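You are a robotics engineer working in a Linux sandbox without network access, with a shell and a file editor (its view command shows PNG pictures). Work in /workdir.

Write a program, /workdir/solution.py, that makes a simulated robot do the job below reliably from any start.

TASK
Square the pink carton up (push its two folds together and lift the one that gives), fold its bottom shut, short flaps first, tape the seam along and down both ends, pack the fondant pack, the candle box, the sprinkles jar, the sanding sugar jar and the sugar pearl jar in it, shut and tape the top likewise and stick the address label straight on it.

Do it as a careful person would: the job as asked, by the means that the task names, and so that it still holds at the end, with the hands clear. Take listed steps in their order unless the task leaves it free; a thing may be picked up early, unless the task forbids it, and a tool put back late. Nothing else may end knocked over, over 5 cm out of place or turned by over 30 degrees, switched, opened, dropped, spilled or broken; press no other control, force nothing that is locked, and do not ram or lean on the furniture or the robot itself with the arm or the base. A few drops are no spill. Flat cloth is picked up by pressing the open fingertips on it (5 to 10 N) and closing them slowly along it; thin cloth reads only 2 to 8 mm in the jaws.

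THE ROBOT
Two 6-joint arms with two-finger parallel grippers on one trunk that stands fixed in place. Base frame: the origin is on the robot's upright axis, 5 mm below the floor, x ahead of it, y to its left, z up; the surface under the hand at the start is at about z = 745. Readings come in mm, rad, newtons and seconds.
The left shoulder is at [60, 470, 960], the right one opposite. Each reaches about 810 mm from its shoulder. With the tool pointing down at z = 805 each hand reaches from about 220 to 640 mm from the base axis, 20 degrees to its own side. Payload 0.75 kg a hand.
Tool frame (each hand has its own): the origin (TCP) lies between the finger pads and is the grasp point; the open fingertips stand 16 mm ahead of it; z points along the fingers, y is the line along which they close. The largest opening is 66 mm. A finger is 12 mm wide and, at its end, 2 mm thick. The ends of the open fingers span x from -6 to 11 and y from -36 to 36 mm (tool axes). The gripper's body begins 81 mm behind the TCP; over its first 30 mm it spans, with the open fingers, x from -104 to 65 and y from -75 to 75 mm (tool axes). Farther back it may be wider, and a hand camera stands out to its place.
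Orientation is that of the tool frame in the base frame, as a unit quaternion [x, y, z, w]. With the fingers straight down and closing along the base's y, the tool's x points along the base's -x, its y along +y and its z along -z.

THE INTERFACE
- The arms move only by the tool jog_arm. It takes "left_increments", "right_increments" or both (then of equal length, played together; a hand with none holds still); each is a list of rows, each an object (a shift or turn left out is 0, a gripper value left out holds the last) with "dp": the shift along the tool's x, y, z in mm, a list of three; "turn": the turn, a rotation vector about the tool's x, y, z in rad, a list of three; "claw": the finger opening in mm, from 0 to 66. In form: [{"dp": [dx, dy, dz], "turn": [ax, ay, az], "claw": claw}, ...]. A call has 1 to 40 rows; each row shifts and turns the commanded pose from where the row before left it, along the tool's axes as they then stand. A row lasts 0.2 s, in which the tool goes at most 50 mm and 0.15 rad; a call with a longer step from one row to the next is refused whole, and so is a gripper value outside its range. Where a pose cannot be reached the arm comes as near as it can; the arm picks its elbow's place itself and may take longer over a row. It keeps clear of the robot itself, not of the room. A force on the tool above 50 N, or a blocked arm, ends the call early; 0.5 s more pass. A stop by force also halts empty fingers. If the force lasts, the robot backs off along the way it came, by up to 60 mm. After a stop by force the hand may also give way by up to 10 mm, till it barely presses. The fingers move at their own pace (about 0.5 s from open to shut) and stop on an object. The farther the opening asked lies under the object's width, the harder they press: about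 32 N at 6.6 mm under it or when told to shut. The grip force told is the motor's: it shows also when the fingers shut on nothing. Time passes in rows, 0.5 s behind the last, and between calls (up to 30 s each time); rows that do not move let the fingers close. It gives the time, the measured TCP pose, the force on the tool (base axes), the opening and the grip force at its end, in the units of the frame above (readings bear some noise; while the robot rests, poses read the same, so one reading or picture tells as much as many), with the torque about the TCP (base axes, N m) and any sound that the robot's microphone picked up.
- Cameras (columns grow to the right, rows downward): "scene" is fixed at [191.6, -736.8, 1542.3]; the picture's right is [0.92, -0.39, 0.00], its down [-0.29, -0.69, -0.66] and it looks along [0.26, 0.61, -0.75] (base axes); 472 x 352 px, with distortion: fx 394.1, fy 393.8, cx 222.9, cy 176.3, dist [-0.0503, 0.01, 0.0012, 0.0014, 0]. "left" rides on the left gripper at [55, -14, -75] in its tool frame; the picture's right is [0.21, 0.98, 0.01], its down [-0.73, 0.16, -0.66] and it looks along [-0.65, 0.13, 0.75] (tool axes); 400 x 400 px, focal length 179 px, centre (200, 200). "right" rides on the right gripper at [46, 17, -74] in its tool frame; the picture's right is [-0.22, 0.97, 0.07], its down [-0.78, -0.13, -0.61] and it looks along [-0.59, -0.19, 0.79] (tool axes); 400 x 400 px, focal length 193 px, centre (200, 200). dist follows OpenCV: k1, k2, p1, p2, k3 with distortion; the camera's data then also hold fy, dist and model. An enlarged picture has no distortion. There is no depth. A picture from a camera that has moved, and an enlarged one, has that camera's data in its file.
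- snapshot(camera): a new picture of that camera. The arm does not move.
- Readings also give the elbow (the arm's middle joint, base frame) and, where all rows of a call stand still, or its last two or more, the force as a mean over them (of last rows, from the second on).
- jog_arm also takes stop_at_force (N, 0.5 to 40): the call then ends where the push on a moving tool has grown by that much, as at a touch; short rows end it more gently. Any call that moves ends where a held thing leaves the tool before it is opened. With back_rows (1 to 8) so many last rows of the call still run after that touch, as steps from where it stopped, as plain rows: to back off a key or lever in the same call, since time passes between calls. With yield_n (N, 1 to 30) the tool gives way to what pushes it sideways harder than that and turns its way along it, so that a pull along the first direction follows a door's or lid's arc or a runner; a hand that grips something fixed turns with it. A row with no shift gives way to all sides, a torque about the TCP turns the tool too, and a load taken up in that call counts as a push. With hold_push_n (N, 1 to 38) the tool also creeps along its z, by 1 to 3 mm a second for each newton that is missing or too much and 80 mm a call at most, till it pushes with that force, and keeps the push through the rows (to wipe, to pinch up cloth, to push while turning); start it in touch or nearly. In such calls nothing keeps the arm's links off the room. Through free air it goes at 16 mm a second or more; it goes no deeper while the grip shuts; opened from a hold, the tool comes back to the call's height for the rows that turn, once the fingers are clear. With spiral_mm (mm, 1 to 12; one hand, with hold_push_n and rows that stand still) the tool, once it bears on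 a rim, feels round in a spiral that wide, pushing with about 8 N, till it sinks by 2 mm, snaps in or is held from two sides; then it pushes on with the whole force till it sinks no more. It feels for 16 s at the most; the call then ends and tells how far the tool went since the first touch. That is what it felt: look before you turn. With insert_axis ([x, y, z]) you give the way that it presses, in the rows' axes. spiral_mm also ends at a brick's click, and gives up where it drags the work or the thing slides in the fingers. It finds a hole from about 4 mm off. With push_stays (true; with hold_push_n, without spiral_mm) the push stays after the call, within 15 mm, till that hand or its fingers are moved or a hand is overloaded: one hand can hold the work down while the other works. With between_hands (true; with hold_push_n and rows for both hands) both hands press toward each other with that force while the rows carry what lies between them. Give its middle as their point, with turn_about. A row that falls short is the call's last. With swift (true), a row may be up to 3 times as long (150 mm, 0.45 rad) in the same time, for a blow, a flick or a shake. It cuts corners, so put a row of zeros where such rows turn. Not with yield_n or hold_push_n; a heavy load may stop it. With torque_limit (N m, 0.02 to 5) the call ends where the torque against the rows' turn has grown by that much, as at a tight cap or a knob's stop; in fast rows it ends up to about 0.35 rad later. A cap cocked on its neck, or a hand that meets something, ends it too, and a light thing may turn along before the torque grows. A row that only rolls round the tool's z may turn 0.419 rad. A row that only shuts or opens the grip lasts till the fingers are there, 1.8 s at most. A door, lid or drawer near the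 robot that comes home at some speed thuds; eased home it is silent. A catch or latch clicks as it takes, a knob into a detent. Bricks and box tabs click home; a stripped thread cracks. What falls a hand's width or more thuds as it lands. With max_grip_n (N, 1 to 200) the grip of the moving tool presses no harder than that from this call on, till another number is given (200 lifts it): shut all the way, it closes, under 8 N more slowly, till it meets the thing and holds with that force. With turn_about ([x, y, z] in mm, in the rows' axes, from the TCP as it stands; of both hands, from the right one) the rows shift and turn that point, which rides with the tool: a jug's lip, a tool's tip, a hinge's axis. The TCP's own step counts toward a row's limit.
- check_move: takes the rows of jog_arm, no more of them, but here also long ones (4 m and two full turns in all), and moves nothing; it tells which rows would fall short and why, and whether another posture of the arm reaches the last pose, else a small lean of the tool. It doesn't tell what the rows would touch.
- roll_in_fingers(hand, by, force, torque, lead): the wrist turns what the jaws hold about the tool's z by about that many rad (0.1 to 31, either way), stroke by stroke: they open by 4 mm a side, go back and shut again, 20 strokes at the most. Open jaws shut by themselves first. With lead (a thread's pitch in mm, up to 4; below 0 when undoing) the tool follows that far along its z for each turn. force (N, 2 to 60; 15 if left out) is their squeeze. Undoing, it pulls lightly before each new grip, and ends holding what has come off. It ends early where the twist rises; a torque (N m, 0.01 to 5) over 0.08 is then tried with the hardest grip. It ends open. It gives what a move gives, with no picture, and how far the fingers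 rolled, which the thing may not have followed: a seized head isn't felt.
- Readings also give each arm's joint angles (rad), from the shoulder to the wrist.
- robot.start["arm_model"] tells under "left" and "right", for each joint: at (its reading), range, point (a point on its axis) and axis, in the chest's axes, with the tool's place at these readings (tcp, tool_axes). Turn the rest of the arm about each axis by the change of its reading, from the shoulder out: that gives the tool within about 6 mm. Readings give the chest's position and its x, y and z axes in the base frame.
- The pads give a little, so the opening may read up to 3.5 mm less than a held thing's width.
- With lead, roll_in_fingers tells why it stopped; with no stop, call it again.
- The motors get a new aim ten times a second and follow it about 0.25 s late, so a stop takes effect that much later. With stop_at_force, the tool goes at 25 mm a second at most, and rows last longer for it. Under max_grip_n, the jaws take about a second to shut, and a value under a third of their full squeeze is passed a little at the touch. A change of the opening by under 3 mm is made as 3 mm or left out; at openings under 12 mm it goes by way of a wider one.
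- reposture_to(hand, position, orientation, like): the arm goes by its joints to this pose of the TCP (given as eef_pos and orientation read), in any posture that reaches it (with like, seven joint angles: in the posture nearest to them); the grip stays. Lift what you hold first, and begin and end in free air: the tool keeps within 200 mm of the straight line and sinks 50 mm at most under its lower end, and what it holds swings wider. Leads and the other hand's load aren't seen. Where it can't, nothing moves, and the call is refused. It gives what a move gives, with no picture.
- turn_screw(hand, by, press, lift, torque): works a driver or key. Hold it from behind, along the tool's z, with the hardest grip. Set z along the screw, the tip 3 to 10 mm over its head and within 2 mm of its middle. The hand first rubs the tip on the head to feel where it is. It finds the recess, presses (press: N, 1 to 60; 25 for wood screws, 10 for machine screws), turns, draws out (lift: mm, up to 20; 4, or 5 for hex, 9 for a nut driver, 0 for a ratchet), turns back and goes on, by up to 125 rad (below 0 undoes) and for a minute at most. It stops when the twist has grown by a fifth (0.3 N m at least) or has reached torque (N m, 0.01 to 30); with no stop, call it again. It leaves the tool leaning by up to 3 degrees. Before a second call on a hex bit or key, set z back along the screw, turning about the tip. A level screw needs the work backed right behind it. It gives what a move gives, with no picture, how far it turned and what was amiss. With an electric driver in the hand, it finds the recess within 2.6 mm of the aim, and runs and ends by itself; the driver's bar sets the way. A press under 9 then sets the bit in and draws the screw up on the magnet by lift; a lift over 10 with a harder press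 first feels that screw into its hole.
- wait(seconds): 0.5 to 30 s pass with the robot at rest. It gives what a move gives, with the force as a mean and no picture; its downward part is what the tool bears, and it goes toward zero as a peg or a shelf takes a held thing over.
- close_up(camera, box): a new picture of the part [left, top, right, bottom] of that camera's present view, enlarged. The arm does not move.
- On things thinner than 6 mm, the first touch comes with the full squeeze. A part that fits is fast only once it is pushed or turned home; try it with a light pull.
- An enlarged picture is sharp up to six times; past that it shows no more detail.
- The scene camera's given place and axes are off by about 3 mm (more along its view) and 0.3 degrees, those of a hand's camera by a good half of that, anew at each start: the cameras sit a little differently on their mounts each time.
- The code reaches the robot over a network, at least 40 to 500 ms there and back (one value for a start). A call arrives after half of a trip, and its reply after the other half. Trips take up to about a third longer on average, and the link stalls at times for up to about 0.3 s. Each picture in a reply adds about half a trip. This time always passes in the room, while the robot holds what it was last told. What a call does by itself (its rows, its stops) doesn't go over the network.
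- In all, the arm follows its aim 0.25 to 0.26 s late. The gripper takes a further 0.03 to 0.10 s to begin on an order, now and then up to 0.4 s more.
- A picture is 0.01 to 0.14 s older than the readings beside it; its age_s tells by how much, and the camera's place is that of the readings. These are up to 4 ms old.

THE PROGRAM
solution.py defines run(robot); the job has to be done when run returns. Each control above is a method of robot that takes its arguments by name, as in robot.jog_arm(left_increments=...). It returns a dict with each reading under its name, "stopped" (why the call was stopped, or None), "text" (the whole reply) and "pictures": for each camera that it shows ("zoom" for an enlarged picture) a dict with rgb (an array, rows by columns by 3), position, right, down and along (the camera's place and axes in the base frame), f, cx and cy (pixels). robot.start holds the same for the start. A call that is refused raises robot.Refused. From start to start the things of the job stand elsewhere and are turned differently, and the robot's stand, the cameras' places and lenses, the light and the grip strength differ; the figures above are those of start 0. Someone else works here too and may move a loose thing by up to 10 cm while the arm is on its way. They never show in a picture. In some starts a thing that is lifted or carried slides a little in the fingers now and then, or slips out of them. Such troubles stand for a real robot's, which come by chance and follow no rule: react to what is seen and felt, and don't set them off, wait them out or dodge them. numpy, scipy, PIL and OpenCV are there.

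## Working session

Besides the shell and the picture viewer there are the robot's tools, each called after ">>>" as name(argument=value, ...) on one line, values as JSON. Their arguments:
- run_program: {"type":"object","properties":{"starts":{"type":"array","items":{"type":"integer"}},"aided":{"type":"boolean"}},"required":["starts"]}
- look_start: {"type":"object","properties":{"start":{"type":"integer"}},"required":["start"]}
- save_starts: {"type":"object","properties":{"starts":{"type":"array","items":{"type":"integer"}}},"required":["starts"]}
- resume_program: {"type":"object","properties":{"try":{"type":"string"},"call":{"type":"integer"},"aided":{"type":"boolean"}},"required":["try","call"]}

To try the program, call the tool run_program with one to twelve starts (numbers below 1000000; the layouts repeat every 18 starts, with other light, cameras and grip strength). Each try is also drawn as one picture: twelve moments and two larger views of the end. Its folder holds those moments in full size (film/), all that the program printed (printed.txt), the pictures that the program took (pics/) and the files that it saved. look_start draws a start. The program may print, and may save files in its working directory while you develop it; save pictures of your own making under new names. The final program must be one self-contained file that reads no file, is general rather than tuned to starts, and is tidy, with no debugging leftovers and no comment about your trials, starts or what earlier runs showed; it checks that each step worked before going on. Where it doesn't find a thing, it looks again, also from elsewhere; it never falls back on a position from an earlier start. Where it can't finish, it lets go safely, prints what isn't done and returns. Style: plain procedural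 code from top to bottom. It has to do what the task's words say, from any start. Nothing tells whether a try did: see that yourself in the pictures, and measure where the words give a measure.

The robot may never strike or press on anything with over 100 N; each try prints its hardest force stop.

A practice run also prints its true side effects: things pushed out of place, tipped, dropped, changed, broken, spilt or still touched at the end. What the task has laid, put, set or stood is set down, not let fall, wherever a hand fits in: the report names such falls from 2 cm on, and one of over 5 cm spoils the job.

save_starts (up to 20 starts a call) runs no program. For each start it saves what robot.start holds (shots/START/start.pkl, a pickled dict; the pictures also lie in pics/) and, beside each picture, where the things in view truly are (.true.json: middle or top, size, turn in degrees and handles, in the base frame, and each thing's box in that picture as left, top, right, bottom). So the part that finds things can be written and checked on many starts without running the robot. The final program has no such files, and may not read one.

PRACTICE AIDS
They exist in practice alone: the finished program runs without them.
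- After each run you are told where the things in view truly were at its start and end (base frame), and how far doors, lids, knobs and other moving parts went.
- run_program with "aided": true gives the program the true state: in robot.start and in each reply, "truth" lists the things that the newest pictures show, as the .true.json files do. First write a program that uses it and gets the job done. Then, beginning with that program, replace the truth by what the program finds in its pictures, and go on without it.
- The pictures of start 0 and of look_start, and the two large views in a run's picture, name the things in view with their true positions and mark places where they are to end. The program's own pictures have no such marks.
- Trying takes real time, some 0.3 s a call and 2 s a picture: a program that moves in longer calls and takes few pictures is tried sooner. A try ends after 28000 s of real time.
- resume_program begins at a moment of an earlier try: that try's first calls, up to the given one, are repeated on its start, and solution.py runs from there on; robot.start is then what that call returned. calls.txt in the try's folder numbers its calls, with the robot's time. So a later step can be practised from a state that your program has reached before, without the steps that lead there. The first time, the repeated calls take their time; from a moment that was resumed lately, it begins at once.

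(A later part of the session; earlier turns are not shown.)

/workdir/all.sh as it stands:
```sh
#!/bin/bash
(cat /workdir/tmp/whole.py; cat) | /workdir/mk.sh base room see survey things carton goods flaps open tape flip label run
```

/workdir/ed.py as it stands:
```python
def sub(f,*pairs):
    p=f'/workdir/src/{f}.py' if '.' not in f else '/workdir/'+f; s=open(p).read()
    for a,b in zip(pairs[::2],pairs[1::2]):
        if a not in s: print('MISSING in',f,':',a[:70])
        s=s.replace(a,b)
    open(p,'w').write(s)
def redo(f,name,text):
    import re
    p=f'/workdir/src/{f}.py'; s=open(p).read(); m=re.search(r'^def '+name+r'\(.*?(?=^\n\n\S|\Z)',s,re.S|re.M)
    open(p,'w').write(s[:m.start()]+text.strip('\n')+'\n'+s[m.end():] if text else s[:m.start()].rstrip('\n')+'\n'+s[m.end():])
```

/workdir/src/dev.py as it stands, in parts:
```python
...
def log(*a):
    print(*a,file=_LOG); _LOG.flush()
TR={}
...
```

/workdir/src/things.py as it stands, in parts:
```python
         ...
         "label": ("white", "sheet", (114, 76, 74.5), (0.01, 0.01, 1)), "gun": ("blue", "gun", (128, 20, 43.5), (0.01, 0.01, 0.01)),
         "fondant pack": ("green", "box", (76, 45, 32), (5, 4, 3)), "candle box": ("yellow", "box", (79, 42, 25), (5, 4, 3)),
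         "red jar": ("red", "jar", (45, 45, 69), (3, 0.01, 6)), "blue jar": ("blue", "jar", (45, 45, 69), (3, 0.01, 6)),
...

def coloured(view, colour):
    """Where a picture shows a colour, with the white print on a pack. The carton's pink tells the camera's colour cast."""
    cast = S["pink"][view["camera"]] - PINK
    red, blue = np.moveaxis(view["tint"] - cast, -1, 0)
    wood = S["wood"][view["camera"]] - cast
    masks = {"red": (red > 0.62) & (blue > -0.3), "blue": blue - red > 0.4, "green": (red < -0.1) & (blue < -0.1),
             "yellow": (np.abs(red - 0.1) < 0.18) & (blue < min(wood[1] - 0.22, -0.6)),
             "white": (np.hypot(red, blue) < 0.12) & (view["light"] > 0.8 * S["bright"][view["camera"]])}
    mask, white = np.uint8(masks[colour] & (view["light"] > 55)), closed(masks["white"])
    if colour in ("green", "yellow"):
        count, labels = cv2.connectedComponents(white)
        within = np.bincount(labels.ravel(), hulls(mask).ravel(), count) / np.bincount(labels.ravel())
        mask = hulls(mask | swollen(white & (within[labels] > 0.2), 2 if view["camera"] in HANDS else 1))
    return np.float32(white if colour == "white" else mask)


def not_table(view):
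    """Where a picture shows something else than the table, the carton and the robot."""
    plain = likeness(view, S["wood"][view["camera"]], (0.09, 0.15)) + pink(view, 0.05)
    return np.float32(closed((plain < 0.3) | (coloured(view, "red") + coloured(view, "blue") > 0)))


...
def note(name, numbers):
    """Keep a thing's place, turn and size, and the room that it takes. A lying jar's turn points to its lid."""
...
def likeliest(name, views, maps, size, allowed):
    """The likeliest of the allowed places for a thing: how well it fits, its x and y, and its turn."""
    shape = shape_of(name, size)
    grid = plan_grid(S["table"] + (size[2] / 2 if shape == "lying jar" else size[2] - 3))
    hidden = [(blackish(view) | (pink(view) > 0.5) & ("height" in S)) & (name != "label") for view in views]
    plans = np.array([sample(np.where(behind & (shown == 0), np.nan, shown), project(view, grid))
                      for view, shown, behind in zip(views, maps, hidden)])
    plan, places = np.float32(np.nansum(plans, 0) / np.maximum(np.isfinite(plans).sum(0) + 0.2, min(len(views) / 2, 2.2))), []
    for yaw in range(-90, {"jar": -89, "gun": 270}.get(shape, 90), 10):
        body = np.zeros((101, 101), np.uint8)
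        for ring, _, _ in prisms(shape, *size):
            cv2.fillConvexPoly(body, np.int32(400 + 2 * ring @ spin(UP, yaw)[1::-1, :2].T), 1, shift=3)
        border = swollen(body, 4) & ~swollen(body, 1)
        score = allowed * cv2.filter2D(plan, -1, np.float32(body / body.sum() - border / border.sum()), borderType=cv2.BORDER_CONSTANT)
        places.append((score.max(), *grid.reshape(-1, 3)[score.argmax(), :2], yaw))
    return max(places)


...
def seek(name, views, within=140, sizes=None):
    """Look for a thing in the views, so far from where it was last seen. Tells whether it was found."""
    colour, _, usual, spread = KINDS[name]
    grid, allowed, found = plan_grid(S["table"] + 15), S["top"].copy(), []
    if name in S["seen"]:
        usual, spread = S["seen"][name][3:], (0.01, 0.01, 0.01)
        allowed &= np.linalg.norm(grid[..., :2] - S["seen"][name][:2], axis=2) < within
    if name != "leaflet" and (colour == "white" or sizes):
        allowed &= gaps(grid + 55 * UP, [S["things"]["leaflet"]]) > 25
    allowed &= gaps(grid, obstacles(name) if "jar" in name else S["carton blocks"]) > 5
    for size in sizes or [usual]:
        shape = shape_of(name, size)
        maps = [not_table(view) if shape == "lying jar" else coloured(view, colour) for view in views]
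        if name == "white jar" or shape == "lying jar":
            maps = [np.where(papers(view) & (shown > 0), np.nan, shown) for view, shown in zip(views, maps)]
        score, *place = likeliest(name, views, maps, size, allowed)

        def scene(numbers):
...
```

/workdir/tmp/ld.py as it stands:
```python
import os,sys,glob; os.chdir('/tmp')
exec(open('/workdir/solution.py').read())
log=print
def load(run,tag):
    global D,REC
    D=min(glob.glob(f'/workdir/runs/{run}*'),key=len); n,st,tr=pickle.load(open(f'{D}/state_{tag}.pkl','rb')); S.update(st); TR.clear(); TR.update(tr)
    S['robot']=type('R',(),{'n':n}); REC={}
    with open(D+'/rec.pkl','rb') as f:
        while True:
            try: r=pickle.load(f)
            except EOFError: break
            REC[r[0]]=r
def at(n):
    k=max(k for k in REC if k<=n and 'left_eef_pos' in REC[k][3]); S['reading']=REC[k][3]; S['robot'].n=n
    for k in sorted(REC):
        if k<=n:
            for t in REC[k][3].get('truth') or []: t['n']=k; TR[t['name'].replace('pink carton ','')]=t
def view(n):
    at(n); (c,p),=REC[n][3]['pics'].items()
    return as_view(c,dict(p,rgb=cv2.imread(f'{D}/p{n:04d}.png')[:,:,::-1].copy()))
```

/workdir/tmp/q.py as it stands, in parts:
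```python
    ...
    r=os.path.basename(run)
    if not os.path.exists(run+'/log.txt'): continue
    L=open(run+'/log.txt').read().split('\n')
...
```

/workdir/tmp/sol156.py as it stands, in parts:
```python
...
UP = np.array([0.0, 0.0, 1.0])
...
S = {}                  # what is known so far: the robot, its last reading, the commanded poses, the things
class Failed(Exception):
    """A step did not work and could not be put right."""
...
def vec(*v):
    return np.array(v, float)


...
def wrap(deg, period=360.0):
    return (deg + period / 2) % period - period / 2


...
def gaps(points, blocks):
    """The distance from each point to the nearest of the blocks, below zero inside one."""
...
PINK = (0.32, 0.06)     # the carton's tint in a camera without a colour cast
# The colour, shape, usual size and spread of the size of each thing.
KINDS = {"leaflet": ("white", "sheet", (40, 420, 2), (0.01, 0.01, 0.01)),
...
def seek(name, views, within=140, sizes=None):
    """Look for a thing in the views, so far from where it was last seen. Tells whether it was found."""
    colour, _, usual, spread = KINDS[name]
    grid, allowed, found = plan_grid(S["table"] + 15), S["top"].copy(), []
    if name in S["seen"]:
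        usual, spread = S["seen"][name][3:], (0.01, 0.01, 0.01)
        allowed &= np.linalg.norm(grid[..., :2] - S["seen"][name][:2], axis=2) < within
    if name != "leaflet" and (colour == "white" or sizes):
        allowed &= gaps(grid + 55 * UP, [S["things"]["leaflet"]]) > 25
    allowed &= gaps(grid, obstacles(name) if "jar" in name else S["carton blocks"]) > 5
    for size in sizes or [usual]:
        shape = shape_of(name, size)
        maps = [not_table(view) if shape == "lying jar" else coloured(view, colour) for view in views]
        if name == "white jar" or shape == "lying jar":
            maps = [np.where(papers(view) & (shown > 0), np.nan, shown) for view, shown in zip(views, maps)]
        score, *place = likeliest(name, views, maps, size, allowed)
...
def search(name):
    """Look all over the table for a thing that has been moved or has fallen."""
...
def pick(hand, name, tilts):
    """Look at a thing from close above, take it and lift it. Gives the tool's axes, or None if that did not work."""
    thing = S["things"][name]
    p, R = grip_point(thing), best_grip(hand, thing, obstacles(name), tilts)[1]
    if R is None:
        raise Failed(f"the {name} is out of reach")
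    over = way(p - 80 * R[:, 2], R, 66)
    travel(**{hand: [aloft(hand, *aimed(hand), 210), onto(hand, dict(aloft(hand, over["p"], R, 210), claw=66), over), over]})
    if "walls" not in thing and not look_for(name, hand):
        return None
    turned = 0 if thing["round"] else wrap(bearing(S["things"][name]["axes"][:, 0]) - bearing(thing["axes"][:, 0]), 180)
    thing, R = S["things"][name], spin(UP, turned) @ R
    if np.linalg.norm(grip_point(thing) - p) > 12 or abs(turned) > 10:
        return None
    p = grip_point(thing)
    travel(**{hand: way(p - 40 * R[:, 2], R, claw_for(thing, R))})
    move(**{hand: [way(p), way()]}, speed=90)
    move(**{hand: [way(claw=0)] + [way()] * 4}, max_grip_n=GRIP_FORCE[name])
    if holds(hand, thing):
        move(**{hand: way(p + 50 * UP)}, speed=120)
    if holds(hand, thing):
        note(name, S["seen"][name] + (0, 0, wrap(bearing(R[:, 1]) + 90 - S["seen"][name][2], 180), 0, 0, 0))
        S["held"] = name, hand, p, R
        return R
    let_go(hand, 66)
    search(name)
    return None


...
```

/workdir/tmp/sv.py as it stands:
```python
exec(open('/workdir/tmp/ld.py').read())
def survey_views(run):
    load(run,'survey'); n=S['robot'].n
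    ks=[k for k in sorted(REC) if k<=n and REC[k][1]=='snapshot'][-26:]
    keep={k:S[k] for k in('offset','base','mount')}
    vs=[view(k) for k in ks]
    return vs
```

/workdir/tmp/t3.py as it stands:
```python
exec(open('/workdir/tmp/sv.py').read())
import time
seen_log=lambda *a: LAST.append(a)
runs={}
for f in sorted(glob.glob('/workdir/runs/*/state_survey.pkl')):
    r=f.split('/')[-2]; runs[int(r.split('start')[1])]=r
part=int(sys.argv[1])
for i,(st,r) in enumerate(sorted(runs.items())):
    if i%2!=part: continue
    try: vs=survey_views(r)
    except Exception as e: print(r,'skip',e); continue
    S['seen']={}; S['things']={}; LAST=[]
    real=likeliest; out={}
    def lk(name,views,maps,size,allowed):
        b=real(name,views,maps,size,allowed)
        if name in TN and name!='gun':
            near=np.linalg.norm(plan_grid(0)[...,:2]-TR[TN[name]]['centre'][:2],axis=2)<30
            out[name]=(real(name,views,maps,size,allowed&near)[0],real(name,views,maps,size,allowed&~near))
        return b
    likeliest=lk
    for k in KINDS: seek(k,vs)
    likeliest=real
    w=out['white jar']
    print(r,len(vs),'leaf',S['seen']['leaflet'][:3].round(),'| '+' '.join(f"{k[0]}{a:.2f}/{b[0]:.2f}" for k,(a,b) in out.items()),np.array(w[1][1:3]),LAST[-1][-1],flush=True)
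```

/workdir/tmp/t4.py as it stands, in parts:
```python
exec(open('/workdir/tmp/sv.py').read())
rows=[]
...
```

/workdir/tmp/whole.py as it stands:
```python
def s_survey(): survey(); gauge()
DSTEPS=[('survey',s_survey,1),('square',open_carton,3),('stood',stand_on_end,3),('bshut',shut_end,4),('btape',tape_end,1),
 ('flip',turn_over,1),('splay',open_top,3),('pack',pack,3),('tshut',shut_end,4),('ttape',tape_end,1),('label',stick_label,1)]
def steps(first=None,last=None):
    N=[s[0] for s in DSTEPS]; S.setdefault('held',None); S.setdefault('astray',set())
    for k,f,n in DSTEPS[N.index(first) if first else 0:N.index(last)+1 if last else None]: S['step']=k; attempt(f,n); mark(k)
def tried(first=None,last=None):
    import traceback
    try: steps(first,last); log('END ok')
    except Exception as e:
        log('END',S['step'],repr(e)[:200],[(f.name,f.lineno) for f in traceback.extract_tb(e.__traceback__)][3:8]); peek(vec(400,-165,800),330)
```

View /workdir/tmp/a.png

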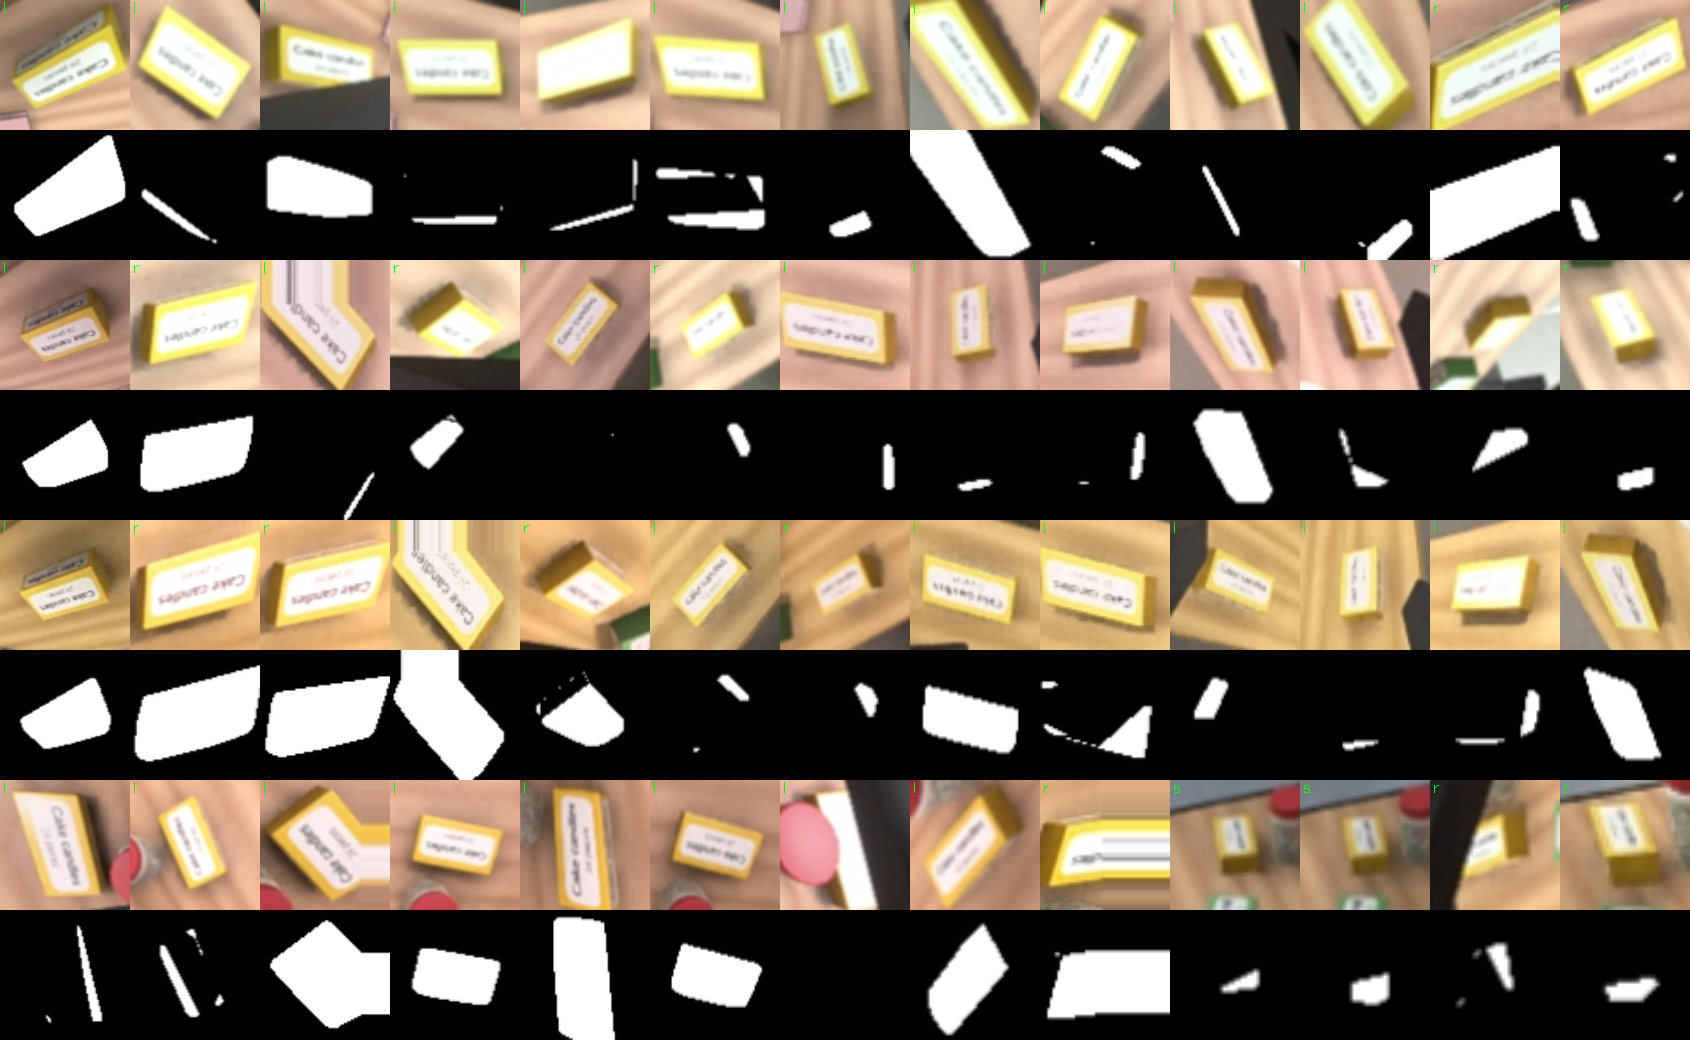

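```bash
cd /workdir && cat > tmp/t5.py <<'E'
exec(open('/workdir/tmp/sv.py').read())
import inspect,re
src=open('/workdir/src/things.py').read(); a=src.index('def coloured'); b=src.index('def not_table'); CS=src[a:b]
seen_log=lambda *a: LAST.append(a)
runs={}
for f in sorted(glob.glob('/workdir/runs/*/state_survey.pkl')):
    r=f.split('/')[-2]; runs[int(r.split('start')[1])]=r
part=int(sys.argv[1])
V=["min(wood[1] - 0.22, -0.6)","min(wood[1] - 0.22, -0.5)","min(wood[1] - 0.22, -0.4)","min(wood[1] - 0.17, -0.4)"]
for i,(st,r) in enumerate(sorted(runs.items())):
    if i%2!=part: continue
    vs=survey_views(r); s=''
    t=TR['candle box']
    for v in V:
        exec(CS.replace(V[0],v)); S['seen'].pop('candle box',0); LAST=[]; seek('candle box',vs); k,n,sc,d,ag=LAST[-1]
        e=np.linalg.norm(n[:2]-(vec(*t['centre'])+S['gauge'])[:2]); sz=np.sort(t['size'])[::-1]
        s+=f" | {sc:.2f} e{e:.1f} y{abs(wrap(n[2]-t['yaw'],180)):.0f} s{(n[3:]-sz).round().astype(int)} {ag[4:]}"
    print(r[-7:],f"w{S['wood']['left'][1]:.2f}",s,flush=True)
E
(python3 -W ignore tmp/t5.py 0 > tmp/o0.txt & python3 -W ignore tmp/t5.py 1 > tmp/o1.txt; wait); cat tmp/o0.txt tmp/o1.txt | sort -k2
```

```text
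start60 w-0.05  | 0.42 e1.1 y0 s[-1 -2  1] 0.59 0.00 | 0.59 e1.3 y0 s[-1 -1  1] 0.70 0.00 | 0.64 e1.4 y0 s[0 0 0] 0.73 0.00 | 0.64 e1.4 y0 s[0 0 0] 0.73 0.00
_start2 w-0.05  | 0.48 e0.4 y0 s[-1 -3  1] 0.63 0.00 | 0.59 e0.5 y0 s[-1 -3  1] 0.76 0.00 | 0.68 e0.5 y0 s[ 0 -3  1] 0.81 0.00 | 0.68 e0.5 y0 s[ 0 -3  1] 0.81 0.00
start62 w-0.08  | 0.38 e2.8 y1 s[-2 -1  1] 0.50 0.00 | 0.63 e2.6 y1 s[-1 -1  1] 0.69 0.00 | 0.84 e2.5 y1 s[-1 -1  1] 0.88 0.00 | 0.84 e2.5 y1 s[-1 -1  1] 0.88 0.00
_start1 w-0.10  | 0.57 e0.6 y0 s[-1 -1 -2] 0.78 0.00 | 0.71 e0.6 y0 s[-1 -1 -2] 0.86 0.00 | 0.74 e0.7 y0 s[-1 -1 -2] 0.90 0.00 | 0.74 e0.7 y0 s[-1 -1 -2] 0.90 0.00
start29 w-0.10  | 0.57 e1.0 y0 s[-1 -1 -1] 0.66 0.00 | 0.70 e0.9 y0 s[-1  0 -1] 0.72 0.00 | 0.82 e0.9 y0 s[-1  0 -1] 0.80 0.00 | 0.82 e0.9 y0 s[-1  0 -1] 0.80 0.00
start65 w-0.10  | 0.59 e1.0 y0 s[-2  0 -1] 0.65 0.00 | 0.69 e0.9 y0 s[-2  0 -1] 0.75 0.00 | 0.79 e0.9 y0 s[-2  0 -1] 0.84 0.00 | 0.79 e0.9 y0 s[-2  0 -1] 0.84 0.00
_start5 w-0.11  | 0.19 e2.0 y3 s[-2 -2 -3] 0.44 0.00 | 0.34 e2.3 y3 s[-1 -1 -4] 0.60 0.00 | 0.61 e2.8 y1 s[-1  0 -5] 0.80 0.00 | 0.61 e2.8 y1 s[-1  0 -5] 0.80 0.00
_start4 w-0.13  | 0.52 e2.9 y0 s[-6 -1  3] 0.64 0.00 | 0.55 e2.1 y0 s[-4 -1  3] 0.66 0.00 | 0.55 e1.6 y0 s[-2 -1  3] 0.67 0.00 | 0.56 e1.5 y0 s[-2 -1  3] 0.68 0.00
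start14 w-0.16  | 0.67 e0.4 y0 s[-1 -3 -2] 0.68 0.00 | 0.73 e0.2 y0 s[ 0 -2 -2] 0.77 0.00 | 0.79 e0.2 y0 s[ 0 -2 -2] 0.86 0.00 | 0.79 e0.2 y0 s[ 0 -2 -2] 0.86 0.00
start35 w-0.17  | 0.58 e0.5 y1 s[-1 -1  0] 0.68 0.00 | 0.69 e0.5 y0 s[ 0 -1 -1] 0.78 0.00 | 0.70 e0.5 y1 s[ 0 -1  0] 0.79 0.00 | 0.70 e0.6 y1 s[ 0 -1  0] 0.80 0.00
start72 w-0.18  | 0.20 e2.7 y0 s[-4 -1 -3] 0.39 0.00 | 0.50 e2.6 y0 s[-4  0 -2] 0.66 0.00 | 0.78 e2.3 y0 s[-3  0 -1] 0.84 0.00 | 0.78 e2.3 y0 s[-3  0 -1] 0.84 0.00
start45 w-0.18  | 0.62 e0.6 y0 s[-1 -1 -7] 0.68 0.00 | 0.65 e0.6 y0 s[-1  0 -4] 0.69 0.00 | 0.68 e0.8 y0 s[-1  0 -1] 0.71 0.00 | 0.68 e0.8 y0 s[-1  0 -1] 0.71 0.00
tart109 w-0.18  | 0.63 e0.4 y0 s[-2 -1 -1] 0.65 0.00 | 0.72 e0.4 y0 s[-1 -1 -1] 0.74 0.00 | 0.79 e0.4 y0 s[-1 -1 -2] 0.80 0.00 | 0.79 e0.4 y0 s[-1 -1 -2] 0.80 0.00
_start7 w-0.20  | 0.34 e1.4 y1 s[ 0 -2  2] 0.50 0.00 | 0.61 e1.4 y1 s[ 1 -2  2] 0.66 0.00 | 0.61 e1.4 y1 s[ 1 -2  2] 0.67 0.00 | 0.63 e1.4 y1 s[ 1 -2  1] 0.69 0.00
tart111 w-0.20  | 0.38 e0.5 y0 s[-3 -1  1] 0.50 0.00 | 0.61 e0.5 y0 s[-2 -1  1] 0.64 0.00 | 0.68 e0.4 y0 s[-2 -1  1] 0.78 0.00 | 0.70 e0.3 y0 s[-2 -1  1] 0.80 0.00
start57 w-0.20  | 0.52 e0.5 y0 s[-2 -1  0] 0.65 0.00 | 0.61 e0.6 y0 s[-2 -1  0] 0.70 0.00 | 0.64 e0.6 y0 s[-1 -1  0] 0.72 0.00 | 0.70 e0.7 y0 s[-1 -1  0] 0.77 0.00
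start56 w-0.22  | 0.55 e1.0 y0 s[-2 -1  0] 0.66 0.00 | 0.68 e0.8 y0 s[-1 -1  0] 0.76 0.00 | 0.68 e0.9 y0 s[-1 -1  0] 0.77 0.00 | 0.76 e0.9 y1 s[ 0 -1  0] 0.86 0.00
_start6 w-0.22  | 0.58 e1.0 y0 s[-1  0  0] 0.73 0.00 | 0.58 e1.0 y0 s[-1  0  0] 0.75 0.00 | 0.58 e1.0 y0 s[-1  0  0] 0.75 0.00 | 0.58 e1.0 y0 s[0 0 0] 0.75 0.00
_start0 w-0.24  | 0.38 e2.7 y0 s[-2  0 -3] 0.60 0.00 | 0.67 e2.6 y1 s[-2  0 -2] 0.81 0.00 | 0.81 e2.8 y1 s[-2  0 -1] 0.86 0.00 | 0.80 e2.7 y1 s[-2  0 -1] 0.86 0.01
start11 w-0.24  | 0.48 e1.8 y0 s[-2 -1 -3] 0.66 0.00 | 0.71 e1.7 y0 s[-2  0 -2] 0.79 0.00 | 0.71 e1.7 y0 s[-2  0 -2] 0.79 0.00 | 0.79 e1.6 y0 s[-2  0 -2] 0.86 0.00
tart122 w-0.24  | 0.67 e1.4 y0 s[-2 -2 -4] 0.75 0.00 | 0.74 e1.3 y0 s[-2 -2 -3] 0.80 0.00 | 0.74 e1.3 y0 s[-2 -2 -3] 0.80 0.00 | 0.77 e1.2 y0 s[-1 -2 -3] 0.82 0.00
start34 w-0.25  | 0.65 e0.9 y2 s[ 0 -2 -4] 0.63 0.00 | 0.74 e0.5 y1 s[-2 -1  0] 0.76 0.00 | 0.74 e0.6 y1 s[-1 -1  0] 0.77 0.00 | 0.77 e0.6 y1 s[-1 -1  0] 0.81 0.00
_start8 w-0.26  | 0.47 e1.7 y0 s[-2 -1  0] 0.46 0.00 | 0.53 e1.6 y1 s[-1 -1  1] 0.53 0.00 | 0.53 e1.6 y1 s[-1 -1  1] 0.53 0.00 | 0.68 e1.5 y1 s[-2 -1  2] 0.67 0.00
tart103 w-0.26  | 0.79 e0.6 y0 s[-2  0 -3] 0.90 0.00 | 0.82 e0.6 y0 s[-2  0 -1] 0.92 0.00 | 0.84 e0.5 y0 s[-2  0 -1] 0.93 0.00 | 0.84 e0.5 y0 s[-2  0 -1] 0.94 0.00
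start75 w-0.27  | 0.44 e0.9 y0 s[-3 -1  2] 0.56 0.00 | 0.44 e0.9 y0 s[-3 -1  2] 0.57 0.00 | 0.44 e0.9 y0 s[-3 -1  2] 0.57 0.00 | 0.59 e0.9 y0 s[-2 -1  1] 0.65 0.00
start55 w-0.27  | 0.54 e1.6 y0 s[-3 -1 -2] 0.71 0.00 | 0.61 e1.7 y0 s[-3 -1 -1] 0.75 0.00 | 0.64 e1.5 y0 s[-2 -1 -1] 0.79 0.00 | 0.69 e1.5 y0 s[-2 -1 -1] 0.82 0.00
start16 w-0.27  | 0.55 e1.3 y1 s[-1 -2 -5] 0.69 0.00 | 0.68 e1.5 y0 s[-1 -1 -2] 0.75 0.00 | 0.69 e1.6 y0 s[-1 -1 -2] 0.76 0.00 | 0.70 e1.5 y0 s[-1 -1 -2] 0.79 0.00
start79 w-0.28  | 0.39 e0.6 y0 s[-1 -2  3] 0.44 0.00 | 0.57 e0.6 y0 s[ 0 -2  3] 0.62 0.00 | 0.67 e0.7 y0 s[ 0 -2  3] 0.66 0.00 | 0.67 e0.7 y0 s[ 0 -2  3] 0.66 0.00
start71 w-0.28  | 0.42 e1.3 y1 s[ 0 -2 -2] 0.58 0.00 | 0.62 e1.8 y1 s[ 1 -2 -4] 0.65 0.00 | 0.62 e1.7 y1 s[ 1 -2 -4] 0.65 0.00 | 0.64 e2.1 y1 s[ 1 -3 -4] 0.68 0.00
start12 w-0.28  | 0.48 e2.4 y1 s[-4  0 -1] 0.58 0.00 | 0.67 e2.2 y0 s[-2 -1  1] 0.80 0.00 | 0.67 e2.2 y0 s[-2 -1  1] 0.80 0.00 | 0.69 e2.1 y0 s[-2 -1  1] 0.82 0.00
start64 w-0.28  | 0.66 e0.4 y0 s[-1  0 -4] 0.78 0.00 | 0.67 e0.2 y0 s[ 0  0 -4] 0.82 0.00 | 0.69 e0.2 y0 s[ 0  0 -4] 0.83 0.00 | 0.69 e0.2 y0 s[ 0  0 -3] 0.84 0.00
start86 w-0.29  | 0.66 e1.4 y0 s[ 0 -2 -2] 0.75 0.00 | 0.71 e1.4 y0 s[ 1 -2 -2] 0.81 0.00 | 0.71 e1.4 y0 s[ 1 -2 -2] 0.81 0.00 | 0.73 e1.3 y0 s[ 1 -2 -2] 0.89 0.00
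start70 w-0.29  | 0.73 e0.3 y1 s[-1  0 -2] 0.73 0.00 | 0.77 e0.4 y1 s[-1  0 -1] 0.76 0.00 | 0.77 e0.4 y1 s[-1  0 -1] 0.76 0.00 | 0.80 e0.6 y1 s[-1  0 -1] 0.79 0.00
start21 w-0.30  | 0.57 e1.6 y0 s[-2 -1  0] 0.74 0.00 | 0.58 e1.6 y0 s[-2 -1  0] 0.75 0.00 | 0.58 e1.6 y0 s[-2 -1  0] 0.75 0.00 | 0.66 e1.6 y0 s[-2 -1  0] 0.79 0.00
start74 w-0.30  | 0.58 e0.9 y0 s[-2 -2  0] 0.75 0.00 | 0.63 e0.9 y0 s[-1 -2  1] 0.87 0.00 | 0.64 e0.9 y0 s[-1 -2  1] 0.87 0.00 | 0.67 e0.9 y1 s[-1 -2  1] 0.89 0.00
start69 w-0.31  | 0.45 e3.1 y0 s[-2 -1  0] 0.71 0.00 | 0.61 e3.1 y0 s[-2 -1  0] 0.86 0.00 | 0.65 e3.0 y0 s[-2 -1 -1] 0.88 0.01 | 0.69 e3.0 y0 s[-2 -1  0] 0.90 0.01
start40 w-0.31  | 0.48 e1.9 y2 s[-6 -1  3] 0.50 0.00 | 0.48 e1.9 y2 s[-6 -1  3] 0.50 0.00 | 0.48 e1.9 y2 s[-6 -1  3] 0.50 0.00 | 0.48 e1.9 y2 s[-5 -1  3] 0.51 0.00
tart100 w-0.32  | 0.52 e0.8 y1 s[-1 -2 -1] 0.71 0.00 | 0.59 e0.9 y1 s[-1 -2 -1] 0.82 0.00 | 0.59 e0.9 y1 s[-1 -2 -1] 0.82 0.00 | 0.61 e0.9 y1 s[-1 -2 -1] 0.83 0.00
start15 w-0.33  | 0.71 e2.7 y0 s[-1 -1  0] 0.81 0.01 | 0.75 e2.7 y0 s[-1 -1  0] 0.83 0.02 | 0.75 e2.7 y0 s[-1 -1  0] 0.83 0.02 | 0.74 e2.7 y0 s[-1 -1  0] 0.84 0.02
start48 w-0.34  | 0.73 e1.9 y0 s[-1 -1  0] 0.80 0.00 | 0.75 e1.9 y0 s[-1 -1  0] 0.83 0.00 | 0.75 e1.9 y0 s[-1 -1  0] 0.83 0.00 | 0.79 e1.9 y0 s[-1 -1  1] 0.89 0.00
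_start3 w-0.35  | 0.38 e0.4 y0 s[-2 -1  1] 0.59 0.00 | 0.49 e0.5 y0 s[-2 -1  1] 0.66 0.00 | 0.60 e0.6 y0 s[-1 -1  0] 0.70 0.00 | 0.65 e0.5 y0 s[-1 -1  1] 0.80 0.00
start13 w-0.35  | 0.51 e1.3 y0 s[-3  0 -5] 0.63 0.00 | 0.69 e1.2 y0 s[-2  0 -5] 0.74 0.00 | 0.70 e1.2 y0 s[-2  0 -5] 0.76 0.00 | 0.75 e1.2 y0 s[-2  0 -4] 0.79 0.00
start63 w-0.35  | 0.67 e0.6 y0 s[-1 -1 -2] 0.74 0.00 | 0.68 e0.5 y0 s[-1  0 -1] 0.74 0.00 | 0.68 e0.5 y0 s[-1  0 -1] 0.74 0.00 | 0.75 e0.5 y0 s[-1  0 -1] 0.76 0.00
start10 w-0.36  | 0.50 e0.5 y1 s[-1 -2 -1] 0.67 0.00 | 0.55 e0.4 y1 s[-1 -2 -1] 0.72 0.00 | 0.55 e0.4 y1 s[-1 -2 -1] 0.72 0.00 | 0.62 e0.4 y1 s[-1 -1 -2] 0.82 0.00
start49 w-0.36  | 0.58 e1.0 y0 s[-3 -1 -3] 0.72 0.00 | 0.62 e1.1 y0 s[-3  0 -3] 0.80 0.00 | 0.62 e1.1 y0 s[-3  0 -3] 0.80 0.00 | 0.69 e1.1 y0 s[-3  0 -3] 0.84 0.00
start43 w-0.38  | 0.44 e1.4 y1 s[ 1 -2  0] 0.52 0.00 | 0.60 e1.8 y2 s[ 2 -2 -3] 0.58 0.00 | 0.60 e1.8 y2 s[ 2 -2 -3] 0.58 0.00 | 0.64 e1.3 y1 s[ 2 -2  0] 0.65 0.00
_start9 w-0.38  | 0.60 e0.6 y0 s[-1  0 -3] 0.65 0.00 | 0.59 e0.6 y0 s[-1  0 -2] 0.67 0.00 | 0.59 e0.6 y0 s[-1  0 -2] 0.67 0.00 | 0.65 e0.5 y1 s[ 0  0 -2] 0.69 0.00
start24 w-0.39  | 0.47 e1.6 y0 s[0 0 1] 0.72 0.00 | 0.47 e1.6 y0 s[0 0 1] 0.72 0.00 | 0.47 e1.6 y0 s[0 0 1] 0.72 0.00 | 0.54 e1.6 y0 s[0 0 0] 0.74 0.00
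start50 w-0.39  | 0.59 e0.8 y0 s[-1 -2 -1] 0.68 0.00 | 0.70 e0.9 y0 s[-1 -2 -2] 0.75 0.00 | 0.70 e0.9 y0 s[-1 -2 -2] 0.75 0.00 | 0.69 e0.7 y0 s[ 0 -2 -1] 0.77 0.00
start59 w-0.40  | 0.35 e1.6 y1 s[-1 -3 -3] 0.64 0.00 | 0.42 e1.6 y1 s[-1 -3 -3] 0.70 0.00 | 0.42 e1.6 y1 s[-1 -3 -3] 0.70 0.00 | 0.58 e1.6 y1 s[-1 -3 -3] 0.80 0.01
start77 w-0.40  | 0.40 e2.5 y2 s[-1 -2 -4] 0.72 0.00 | 0.40 e2.5 y2 s[-1 -2 -4] 0.72 0.00 | 0.40 e2.5 y2 s[-1 -2 -4] 0.72 0.00 | 0.58 e2.7 y2 s[-1 -3 -4] 0.83 0.01
start76 w-0.41  | 0.51 e3.4 y1 s[-6  0  2] 0.71 0.00 | 0.52 e3.8 y1 s[-7  0  3] 0.71 0.00 | 0.52 e3.8 y1 s[-7  0  3] 0.71 0.00 | 0.61 e3.9 y1 s[-7  0  3] 0.74 0.00
start85 w-0.41  | 0.74 e1.6 y0 s[-2  0 -4] 0.89 0.00 | 0.74 e1.6 y0 s[-2  0 -4] 0.89 0.00 | 0.74 e1.6 y0 s[-2  0 -4] 0.89 0.00 | 0.85 e1.6 y0 s[-2  0 -4] 0.94 0.00
start22 w-0.44  | 0.46 e0.9 y0 s[-3 -1  1] 0.55 0.00 | 0.46 e1.0 y0 s[-3 -1  1] 0.55 0.00 | 0.46 e1.0 y0 s[-3 -1  1] 0.55 0.00 | 0.46 e1.0 y0 s[-2 -1  1] 0.56 0.00
start80 w-0.45  | 0.77 e3.7 y1 s[-1 -1  1] 0.81 0.00 | 0.79 e3.7 y1 s[-1 -1  1] 0.81 0.00 | 0.79 e3.7 y1 s[-1 -1  1] 0.81 0.00 | 0.80 e3.6 y1 s[-1  0  1] 0.84 0.00
start73 w-0.46  | 0.51 e0.9 y0 s[-2 -1 -2] 0.72 0.00 | 0.51 e0.9 y0 s[-2 -1 -2] 0.72 0.00 | 0.51 e0.9 y0 s[-2 -1 -2] 0.72 0.00 | 0.45 e1.2 y1 s[-2 -1 -1] 0.74 0.08
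start36 w-0.46  | 0.53 e1.3 y1 s[-3  0 -1] 0.65 0.00 | 0.53 e1.3 y1 s[-3  0 -1] 0.65 0.00 | 0.53 e1.3 y1 s[-3  0 -1] 0.65 0.00 | 0.61 e1.4 y1 s[-3  0 -1] 0.70 0.01
start82 w-0.47  | 0.54 e0.5 y1 s[-1 -1 -1] 0.70 0.00 | 0.54 e0.5 y1 s[-1 -1 -1] 0.70 0.00 | 0.54 e0.5 y1 s[-1 -1 -1] 0.70 0.00 | 0.59 e0.4 y1 s[-1 -1 -1] 0.74 0.00
start87 w-0.59  | 0.46 e3.4 y1 s[-1 -1  1] 0.66 0.00 | 0.46 e3.4 y1 s[-1 -1  1] 0.66 0.00 | 0.46 e3.4 y1 s[-1 -1  1] 0.66 0.00 | 0.54 e3.3 y1 s[-1 -1  2] 0.70 0.00
```

```bash
cd /workdir && cat > tmp/t6.py <<'E'
exec(open('/workdir/tmp/sv.py').read())
import inspect,re
src=open('/workdir/src/things.py').read(); a=src.index('def coloured'); b=src.index('def not_table'); CS=src[a:b]
seen_log=lambda *a: LAST.append(a)
runs=[f.split('/')[-2] for f in sorted(glob.glob('/workdir/runs/1[345]*/state_survey.pkl'))]
part=int(sys.argv[1])
V=["min(wood[1] - 0.22, -0.6)","min(wood[1] - 0.22, -0.45)"]
for i,r in enumerate(runs):
    if i%2!=part: continue
    load(r,'survey'); size=S['seen']['candle box'][3:].copy()
    for n in [int(x) for x in re.findall(r'\[(\d+)\] seen candle',open(D+'/log.txt').read())]:
        if n<42 or REC[n][1]!='snapshot' or REC[n-1][1]!='snapshot': continue
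        vs=[view(n-1),view(n)]; t=TR['candle box']; s=''
        for v in V:
            exec(CS.replace(V[0],v)); note('candle box',np.r_[t['centre'][:2],t['yaw'],size]); LAST=[]; ok=seek('candle box',vs); k,m,sc,d,ag=LAST[-1]
            e=np.linalg.norm(m[:2]-(vec(*t['centre'])+S['gauge'])[:2])
            s+=f" | {int(ok)} {sc:.2f} {e:.1f} {abs(wrap(m[2]-t['yaw'],180)):.0f} {ag[4:]}"
        print(r,n,f"{S['wood']['left'][1]:.2f}",s,flush=True)
E
(python3 -W ignore tmp/t6.py 0 > tmp/o0.txt & python3 -W ignore tmp/t6.py 1 > tmp/o1.txt; wait); cat tmp/o0.txt tmp/o1.txt > tmp/o.txt; wc -l tmp/o.txt; python3 - <<'E'
import numpy as np
L=[l.replace('|',' ').split() for l in open('/workdir/tmp/o.txt')]
A=np.array([l[3:] for l in L],float)
print('mean',A.mean(0).round(2)); print('min',A.min(0)); print('max',A.max(0))
for l,a in zip(L,A):
    if a[0]==0 or a[6]==0 or abs(a[2]-a[8])>1.5 or a[11]>a[5]+.05 or a[7]<a[1]-.08: print(*l)
E
```

```text
128 tmp/o.txt
mean [1.   0.64 1.78 0.63 0.92 0.   1.   0.69 1.76 0.7  0.94 0.  ]
min [1.   0.4  0.   0.   0.43 0.   1.   0.4  0.   0.   0.61 0.  ]
max [1.   0.88 5.   5.   1.   0.18 1.   0.89 5.   5.   1.   0.18]
142_start43 496 -0.38 1 0.86 3.7 1 0.96 0.00 1 0.86 2.0 1 0.97 0.02
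```

```bash
cd /workdir && cat > tmp/e.py <<'E'
from ed import *
sub('things','min(wood[1] - 0.22, -0.6)','min(wood[1] - 0.22, -0.45)',
'np.zeros((101, 101), np.uint8)','np.zeros((121, 121), np.uint8)','np.int32(400 + 2 * ring','np.int32(480 + 2 * ring',
'''        allowed &= gaps(grid + 55 * UP, [S["things"]["leaflet"]]) > 25
''','''        allowed &= (gaps(grid + 55 * UP, [S["things"]["leaflet"]]) > 25) & (np.linalg.norm(grid[..., :2], axis=2) < 740 + 300 * (name == "gun"))
''')
E
PYTHONPATH=. python3 tmp/e.py; echo "def run(robot): dev_begin(robot); tried('survey','survey')" | ./all.sh
sed -i "s/np.array(w\[1\]\[1:3\]),LAST/np.array(w[1][1:3]),np.array(out['label'][1][1:3])-TR['address label']['centre'][:2],LAST/" tmp/t3.py
(python3 -W ignore tmp/t3.py 0 > tmp/o0.txt & python3 -W ignore tmp/t3.py 1 > tmp/o1.txt; wait); cat tmp/o0.txt tmp/o1.txt | awk '{split($1,a,"start"); $1=a[2]%18" "a[2]; $2=""; print}' | sort -n | sed 's/leaf//; s/f0.*c0/c0/; s/ r0.* w/ w/'; grep -n "leaflet" src/*.py | grep -v things.py
```

```text
0 0   [ 739. -270. -1.] | l0.63/0.38 c0.82/0.56 w0.75/0.18 [324. 54.] [31. -3.] jar 0.65 0.09
0 36   [ 738. -267. -1.] | l0.65/0.38 c0.53/0.31 w0.76/0.22 [464. -18.] [31. -3.] jar 0.63 0.05
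0 72   [ 744. -269. -2.] | l0.63/0.39 c0.68/0.43 w0.74/0.17 [328. 54.] [31. -3.] jar 0.59 0.08
1 1   [ 661. -172. -2.] | l0.63/0.35 c0.73/0.45 w0.82/0.19 [360. 58.] [-26. 15.] jar 0.83 0.04
1 109   [ 660. -173. -2.] | l0.57/0.32 c0.78/0.47 w0.80/0.18 [436. 338.] [-30. -9.] jar 0.76 0.04
1 55   [ 661. -169. -2.] | l0.57/0.37 c0.64/0.43 w0.79/0.19 [360. 58.] [-30. -5.] jar 0.86 0.09
1 73   [ 661. -172. -3.] | l0.57/0.33 c0.51/0.37 w0.79/0.20 [468. 306.] [-30. -5.] jar 0.78 0.03
2 2   [ 703. -155. -11.] | l0.60/0.37 c0.64/0.37 w0.79/0.20 [424. 138.] [27. 14.] jar 0.79 0.07
2 56   [ 702. -157. -11.] | l0.66/0.40 c0.68/0.37 w0.82/0.12 [432. 146.] [27. 14.] jar 0.75 0.06
2 74   [ 701. -158. -11.] | l0.59/0.34 c0.64/0.37 w0.81/0.18 [340. 410.] [27. 14.] jar 0.78 0.06
3 111   [ 694. -186. 4.] | l0.63/0.37 c0.67/0.44 w0.72/0.24 [508. -10.] [26. 16.] jar 0.58 0.10
3 21   [ 693. -186. 4.] | l0.62/0.35 c0.58/0.43 w0.76/0.28 [508. -10.] [-30. -4.] jar 0.64 0.09
3 3   [ 696. -187. 4.] | l0.67/0.37 c0.60/0.47 w0.76/0.24 [508. -10.] [-30. -8.] jar 0.60 0.08
3 57   [ 698. -184. 4.] | l0.66/0.40 c0.64/0.48 w0.76/0.22 [296. -2.] [26. 16.] jar 0.61 0.07
3 75   [ 696. -188. 4.] | l0.69/0.42 c0.44/0.40 w0.74/0.22 [508. -10.] [30. 12.] jar 0.56 0.09
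4 22   [ 693. -181. 4.] | l0.65/0.36 c0.46/0.33 w0.68/0.42 [264. 386.] [27. 16.] jar 0.73 0.06
4 4   [ 693. -181. 4.] | l0.65/0.41 c0.55/0.37 w0.81/0.24 [264. 378.] [31. 0.] jar 0.63 0.02
4 40   [ 691. -186. 3.] | l0.65/0.42 c0.48/0.30 w0.74/0.32 [264. 390.] [31. -4.] jar 0.60 0.02
4 76   [ 695. -179. 3.] | l0.62/0.38 c0.52/0.32 w0.76/0.17 [268. 326.] [27. 16.] jar 0.71 0.02
5 5   [ 719. -348. -0.] | l0.61/0.38 c0.53/0.34 w0.69/0.23 [420. 66.] [-28. 11.] jar 0.79 0.14
5 59   [ 722. -350. -1.] | l0.65/0.37 c0.42/0.29 w0.73/0.14 [420. 66.] [-28. 11.] jar 0.74 0.04
5 77   [ 724. -349. -1.] | l0.65/0.36 c0.40/0.29 w0.72/0.17 [420. 66.] [-28. 11.] jar 0.81 0.10
6 24   [708. -74. 9.] | l0.61/0.37 c0.47/0.41 w0.53/0.22 [216. 430.] [26. 16.] jar 0.60 0.09
6 6   [704. -74. 8.] | l0.61/0.35 c0.58/0.43 w0.75/0.25 [724. 150.] [26. 16.] jar 0.68 0.00
6 60   [707. -77. 8.] | l0.65/0.38 c0.61/0.47 w0.66/0.32 [416. 498.] [30. 8.] jar 0.81 0.10
7 43   [ 693. -235. -3.] | l0.69/0.39 c0.60/0.32 w0.76/0.20 [380. 58.] [31. 1.] jar 0.83 0.10
7 7   [ 696. -235. -3.] | l0.61/0.39 c0.61/0.34 w0.76/0.23 [240. 182.] [31. 1.] jar 0.84 0.08
7 79   [ 692. -234. -2.] | l0.69/0.39 c0.59/0.29 w0.73/0.22 [364. 54.] [31. 1.] jar 0.83 0.10
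8 62   [ 718. -358. 4.] | l0.61/0.36 c0.69/0.44 w0.74/0.17 [444. 138.] [-26. 18.] jar 0.77 0.03
8 8   [ 719. -357. 4.] | l0.67/0.39 c0.53/0.38 w0.66/0.18 [732. -94.] [-26. 18.] jar 0.71 0.07
8 80   [ 718. -360. 4.] | l0.66/0.37 c0.79/0.54 w0.73/0.15 [328. -86.] [ 30. -10.] jar 0.77 0.07
9 45   [ 768. -149. -5.] | l0.69/0.40 c0.67/0.35 w0.67/0.20 [492. 278.] [-15. 27.] jar 0.64 0.08
9 63   [ 764. -107. -5.] | l0.66/0.38 c0.68/0.49 w0.76/0.25 [492. 274.] [-31. 3.] jar 0.63 0.03
9 9   [772. -75. -4.] | l0.63/0.39 c0.59/0.39 w0.56/0.18 [340. 314.] [-15. 27.] jar 0.61 0.11
10 10   [ 583. -191. 9.] | l0.54/0.29 c0.55/0.31 w0.74/0.25 [632. 54.] [21. 22.] jar 0.75 0.05
10 100   [ 582. -189. 9.] | l0.61/0.39 c0.59/0.35 w0.76/0.16 [376. 70.] [21. 22.] jar 0.75 0.04
10 64   [ 582. -189. 9.] | l0.63/0.36 c0.69/0.39 w0.77/0.29 [ 172. -686.] [33. 1.] jar 0.77 0.06
10 82   [ 577. -189. 9.] | l0.59/0.34 c0.54/0.32 w0.75/0.22 [360. 54.] [-23. 22.] jar 0.77 0.07
11 11   [ 698. -265. -6.] | l0.72/0.45 c0.71/0.46 w0.69/0.19 [404. -34.] [31. -9.] jar 0.76 0.06
11 29   [ 699. -285. -6.] | l0.71/0.42 c0.80/0.43 w0.71/0.15 [408. 22.] [31. -8.] jar 0.81 0.08
11 65   [ 703. -286. -6.] | l0.62/0.35 c0.74/0.41 w0.68/0.11 [408. 22.] [31. -9.] jar 0.76 0.09
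12 12   [ 740. -217. 3.] | l0.69/0.43 c0.67/0.49 w0.77/0.30 [724. 22.] [31. 2.] jar 0.60 0.02
12 48   [ 744. -187. 4.] | l0.70/0.45 c0.75/0.52 w0.59/0.18 [288. 10.] [27. 14.] jar 0.64 0.07
13 103   [ 763. -248. 8.] | l0.67/0.40 c0.83/0.48 w0.77/0.20 [376. 98.] [32. 10.] jar 0.84 0.09
13 13   [ 765. -253. 8.] | l0.72/0.46 c0.70/0.42 w0.79/0.13 [316. 90.] [32. 6.] jar 0.78 0.03
13 49   [ 761. -253. 8.] | l0.73/0.44 c0.62/0.36 w0.75/0.17 [376. 98.] [32. 6.] jar 0.78 0.05
13 85   [ 763. -253. 8.] | l0.70/0.44 c0.74/0.44 w0.75/0.13 [376. 98.] [32. 6.] jar 0.75 0.05
14 122   [ 745. -153. 6.] | l0.63/0.37 c0.74/0.42 w0.54/0.28 [256. 378.] [31. 6.] jar 0.62 0.10
14 14   [ 763. -194. 10.] | l0.61/0.37 c0.76/0.44 w0.80/0.35 [716. 38.] [31. 6.] jar 0.76 0.01
14 50   [ 743. -151. 6.] | l0.64/0.37 c0.70/0.41 w0.61/0.19 [252. 338.] [31. 6.] jar 0.61 0.08
14 86   [ 750. -149. 7.] | l0.60/0.37 c0.71/0.38 w0.81/0.16 [320. 74.] [31. 10.] jar 0.77 0.01
15 15   [ 754. -362. 0.] | l0.71/0.42 c0.75/0.42 w0.74/0.24 [ 724. -138.] [33. -2.] jar 0.62 0.08
15 69   [ 758. -353. 0.] | l0.67/0.43 c0.65/0.45 w0.73/0.18 [512. -66.] [33. -2.] jar 0.54 0.07
15 87   [ 748. -358. -0.] | l0.68/0.41 c0.46/0.29 w0.72/0.31 [488. -82.] [-31. 2.] jar 0.60 0.09
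16 16   [ 761. -237. -1.] | l0.56/0.33 c0.69/0.45 w0.59/0.21 [524. 46.] [24. 20.] jar 0.58 0.09
16 34   [ 765. -235. -1.] | l0.65/0.39 c0.74/0.44 w0.81/0.24 [524. 46.] [32. 4.] jar 0.68 0.02
16 70   [ 762. -231. -1.] | l0.63/0.38 c0.77/0.46 w0.65/0.20 [520. 46.] [20. 24.] jar 0.61 0.07
17 35   [ 798. -291. -3.] | l0.64/0.38 c0.69/0.44 w0.74/0.45 [ 716. -110.] [31. 1.] jar 0.73 0.11
17 71   [ 786. -226. 2.] | l0.68/0.39 c0.62/0.44 w0.71/0.31 [480. 22.] [31. 1.] jar 0.57 0.09
src/open.py:57:            room = min(gaps(tools, zones).min(), gaps(np.vstack([footprint(zone) for zone in zones[:7]]), [S["things"]["leaflet"]]).min())
src/open.py:102:        room = min(gaps(tools, [flat_block(*flat, 0)]).min(), gaps(footprint(flat_block(*flat, 0))[:24], [S["things"]["leaflet"]]).min())
src/tape.py:26:    swings, others = [], [S["things"]["leaflet"], PLATFORM, block(S["work"], spin(UP, S["yaw"]), (230, 170, 360))]
src/tape.py:125:    """Where the carton of that height is to stand: as far ahead as the leaflet leaves room for the gun, up to a limit."""
src/tape.py:126:    leaflet = S["things"]["leaflet"]
src/tape.py:130:        if ((leaflet["centre"] - far["p"] - GUN_POINTS @ far["R"].T) @ leaflet["axes"][:, 0]).min() > -10:
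```

```bash
cd /workdir && cat > tmp/e.py <<'E'
from ed import *
sub('things','''if name != "leaflet" and (colour == "white" or sizes):''','''if name not in ("leaflet", "gun") and (colour == "white" or sizes):''',
''' < 740 + 300 * (name == "gun"))''',''' < FARTHEST)''',
'''# The colour, shape, usual''','''FARTHEST = 740          # from the robot's axis: neither hand takes up the goods or the label beyond this
# The colour, shape, usual''')
sub('goods','''    if R is None:
        raise Failed(f"the {name} is out of reach")''','''    if R is None:
        search(name)
        raise Failed(f"the {name} is out of reach")''')
E
PYTHONPATH=. python3 tmp/e.py; ls runs/156_start112/film; ls runs/156_start112/pics | grep png | tail -12 | tr '\n' ' '
python3 - <<'E'
import cv2,numpy as np,glob
ims=[]
for s in [112,113,114,115,116,117,118,119,120,121,123]:
    f=sorted(glob.glob(f'/workdir/runs/156_start{s}/film/*'))
    if s==112: print([(x.split('/')[-1],cv2.imread(x).shape) for x in f if x.endswith(('png','jpg'))])
E
```

```text
00_0s.png
01_148s.png
02_352s.png
03_548s.png
04_719s.png
05_778s.png
06_827s.png
07_885s.png
08_999s.png
09_1019s.png
10_1109s.png
11_1163s.png
689_right.png 693_left.png 694_right.png 695_scene.png 697_left.png 698_scene.png 701_left.png 714_left.png 715_right.png 716_scene.png 717_right.png 718_zoom.png [('00_0s.png', (400, 640, 3)), ('01_148s.png', (400, 640, 3)), ('02_352s.png', (400, 640, 3)), ('03_548s.png', (400, 640, 3)), ('04_719s.png', (400, 640, 3)), ('05_778s.png', (400, 640, 3)), ('06_827s.png', (400, 640, 3)), ('07_885s.png', (400, 640, 3)), ('08_999s.png', (400, 640, 3)), ('09_1019s.png', (400, 640, 3)), ('10_1109s.png', (400, 640, 3)), ('11_1163s.png', (400, 640, 3))]
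```

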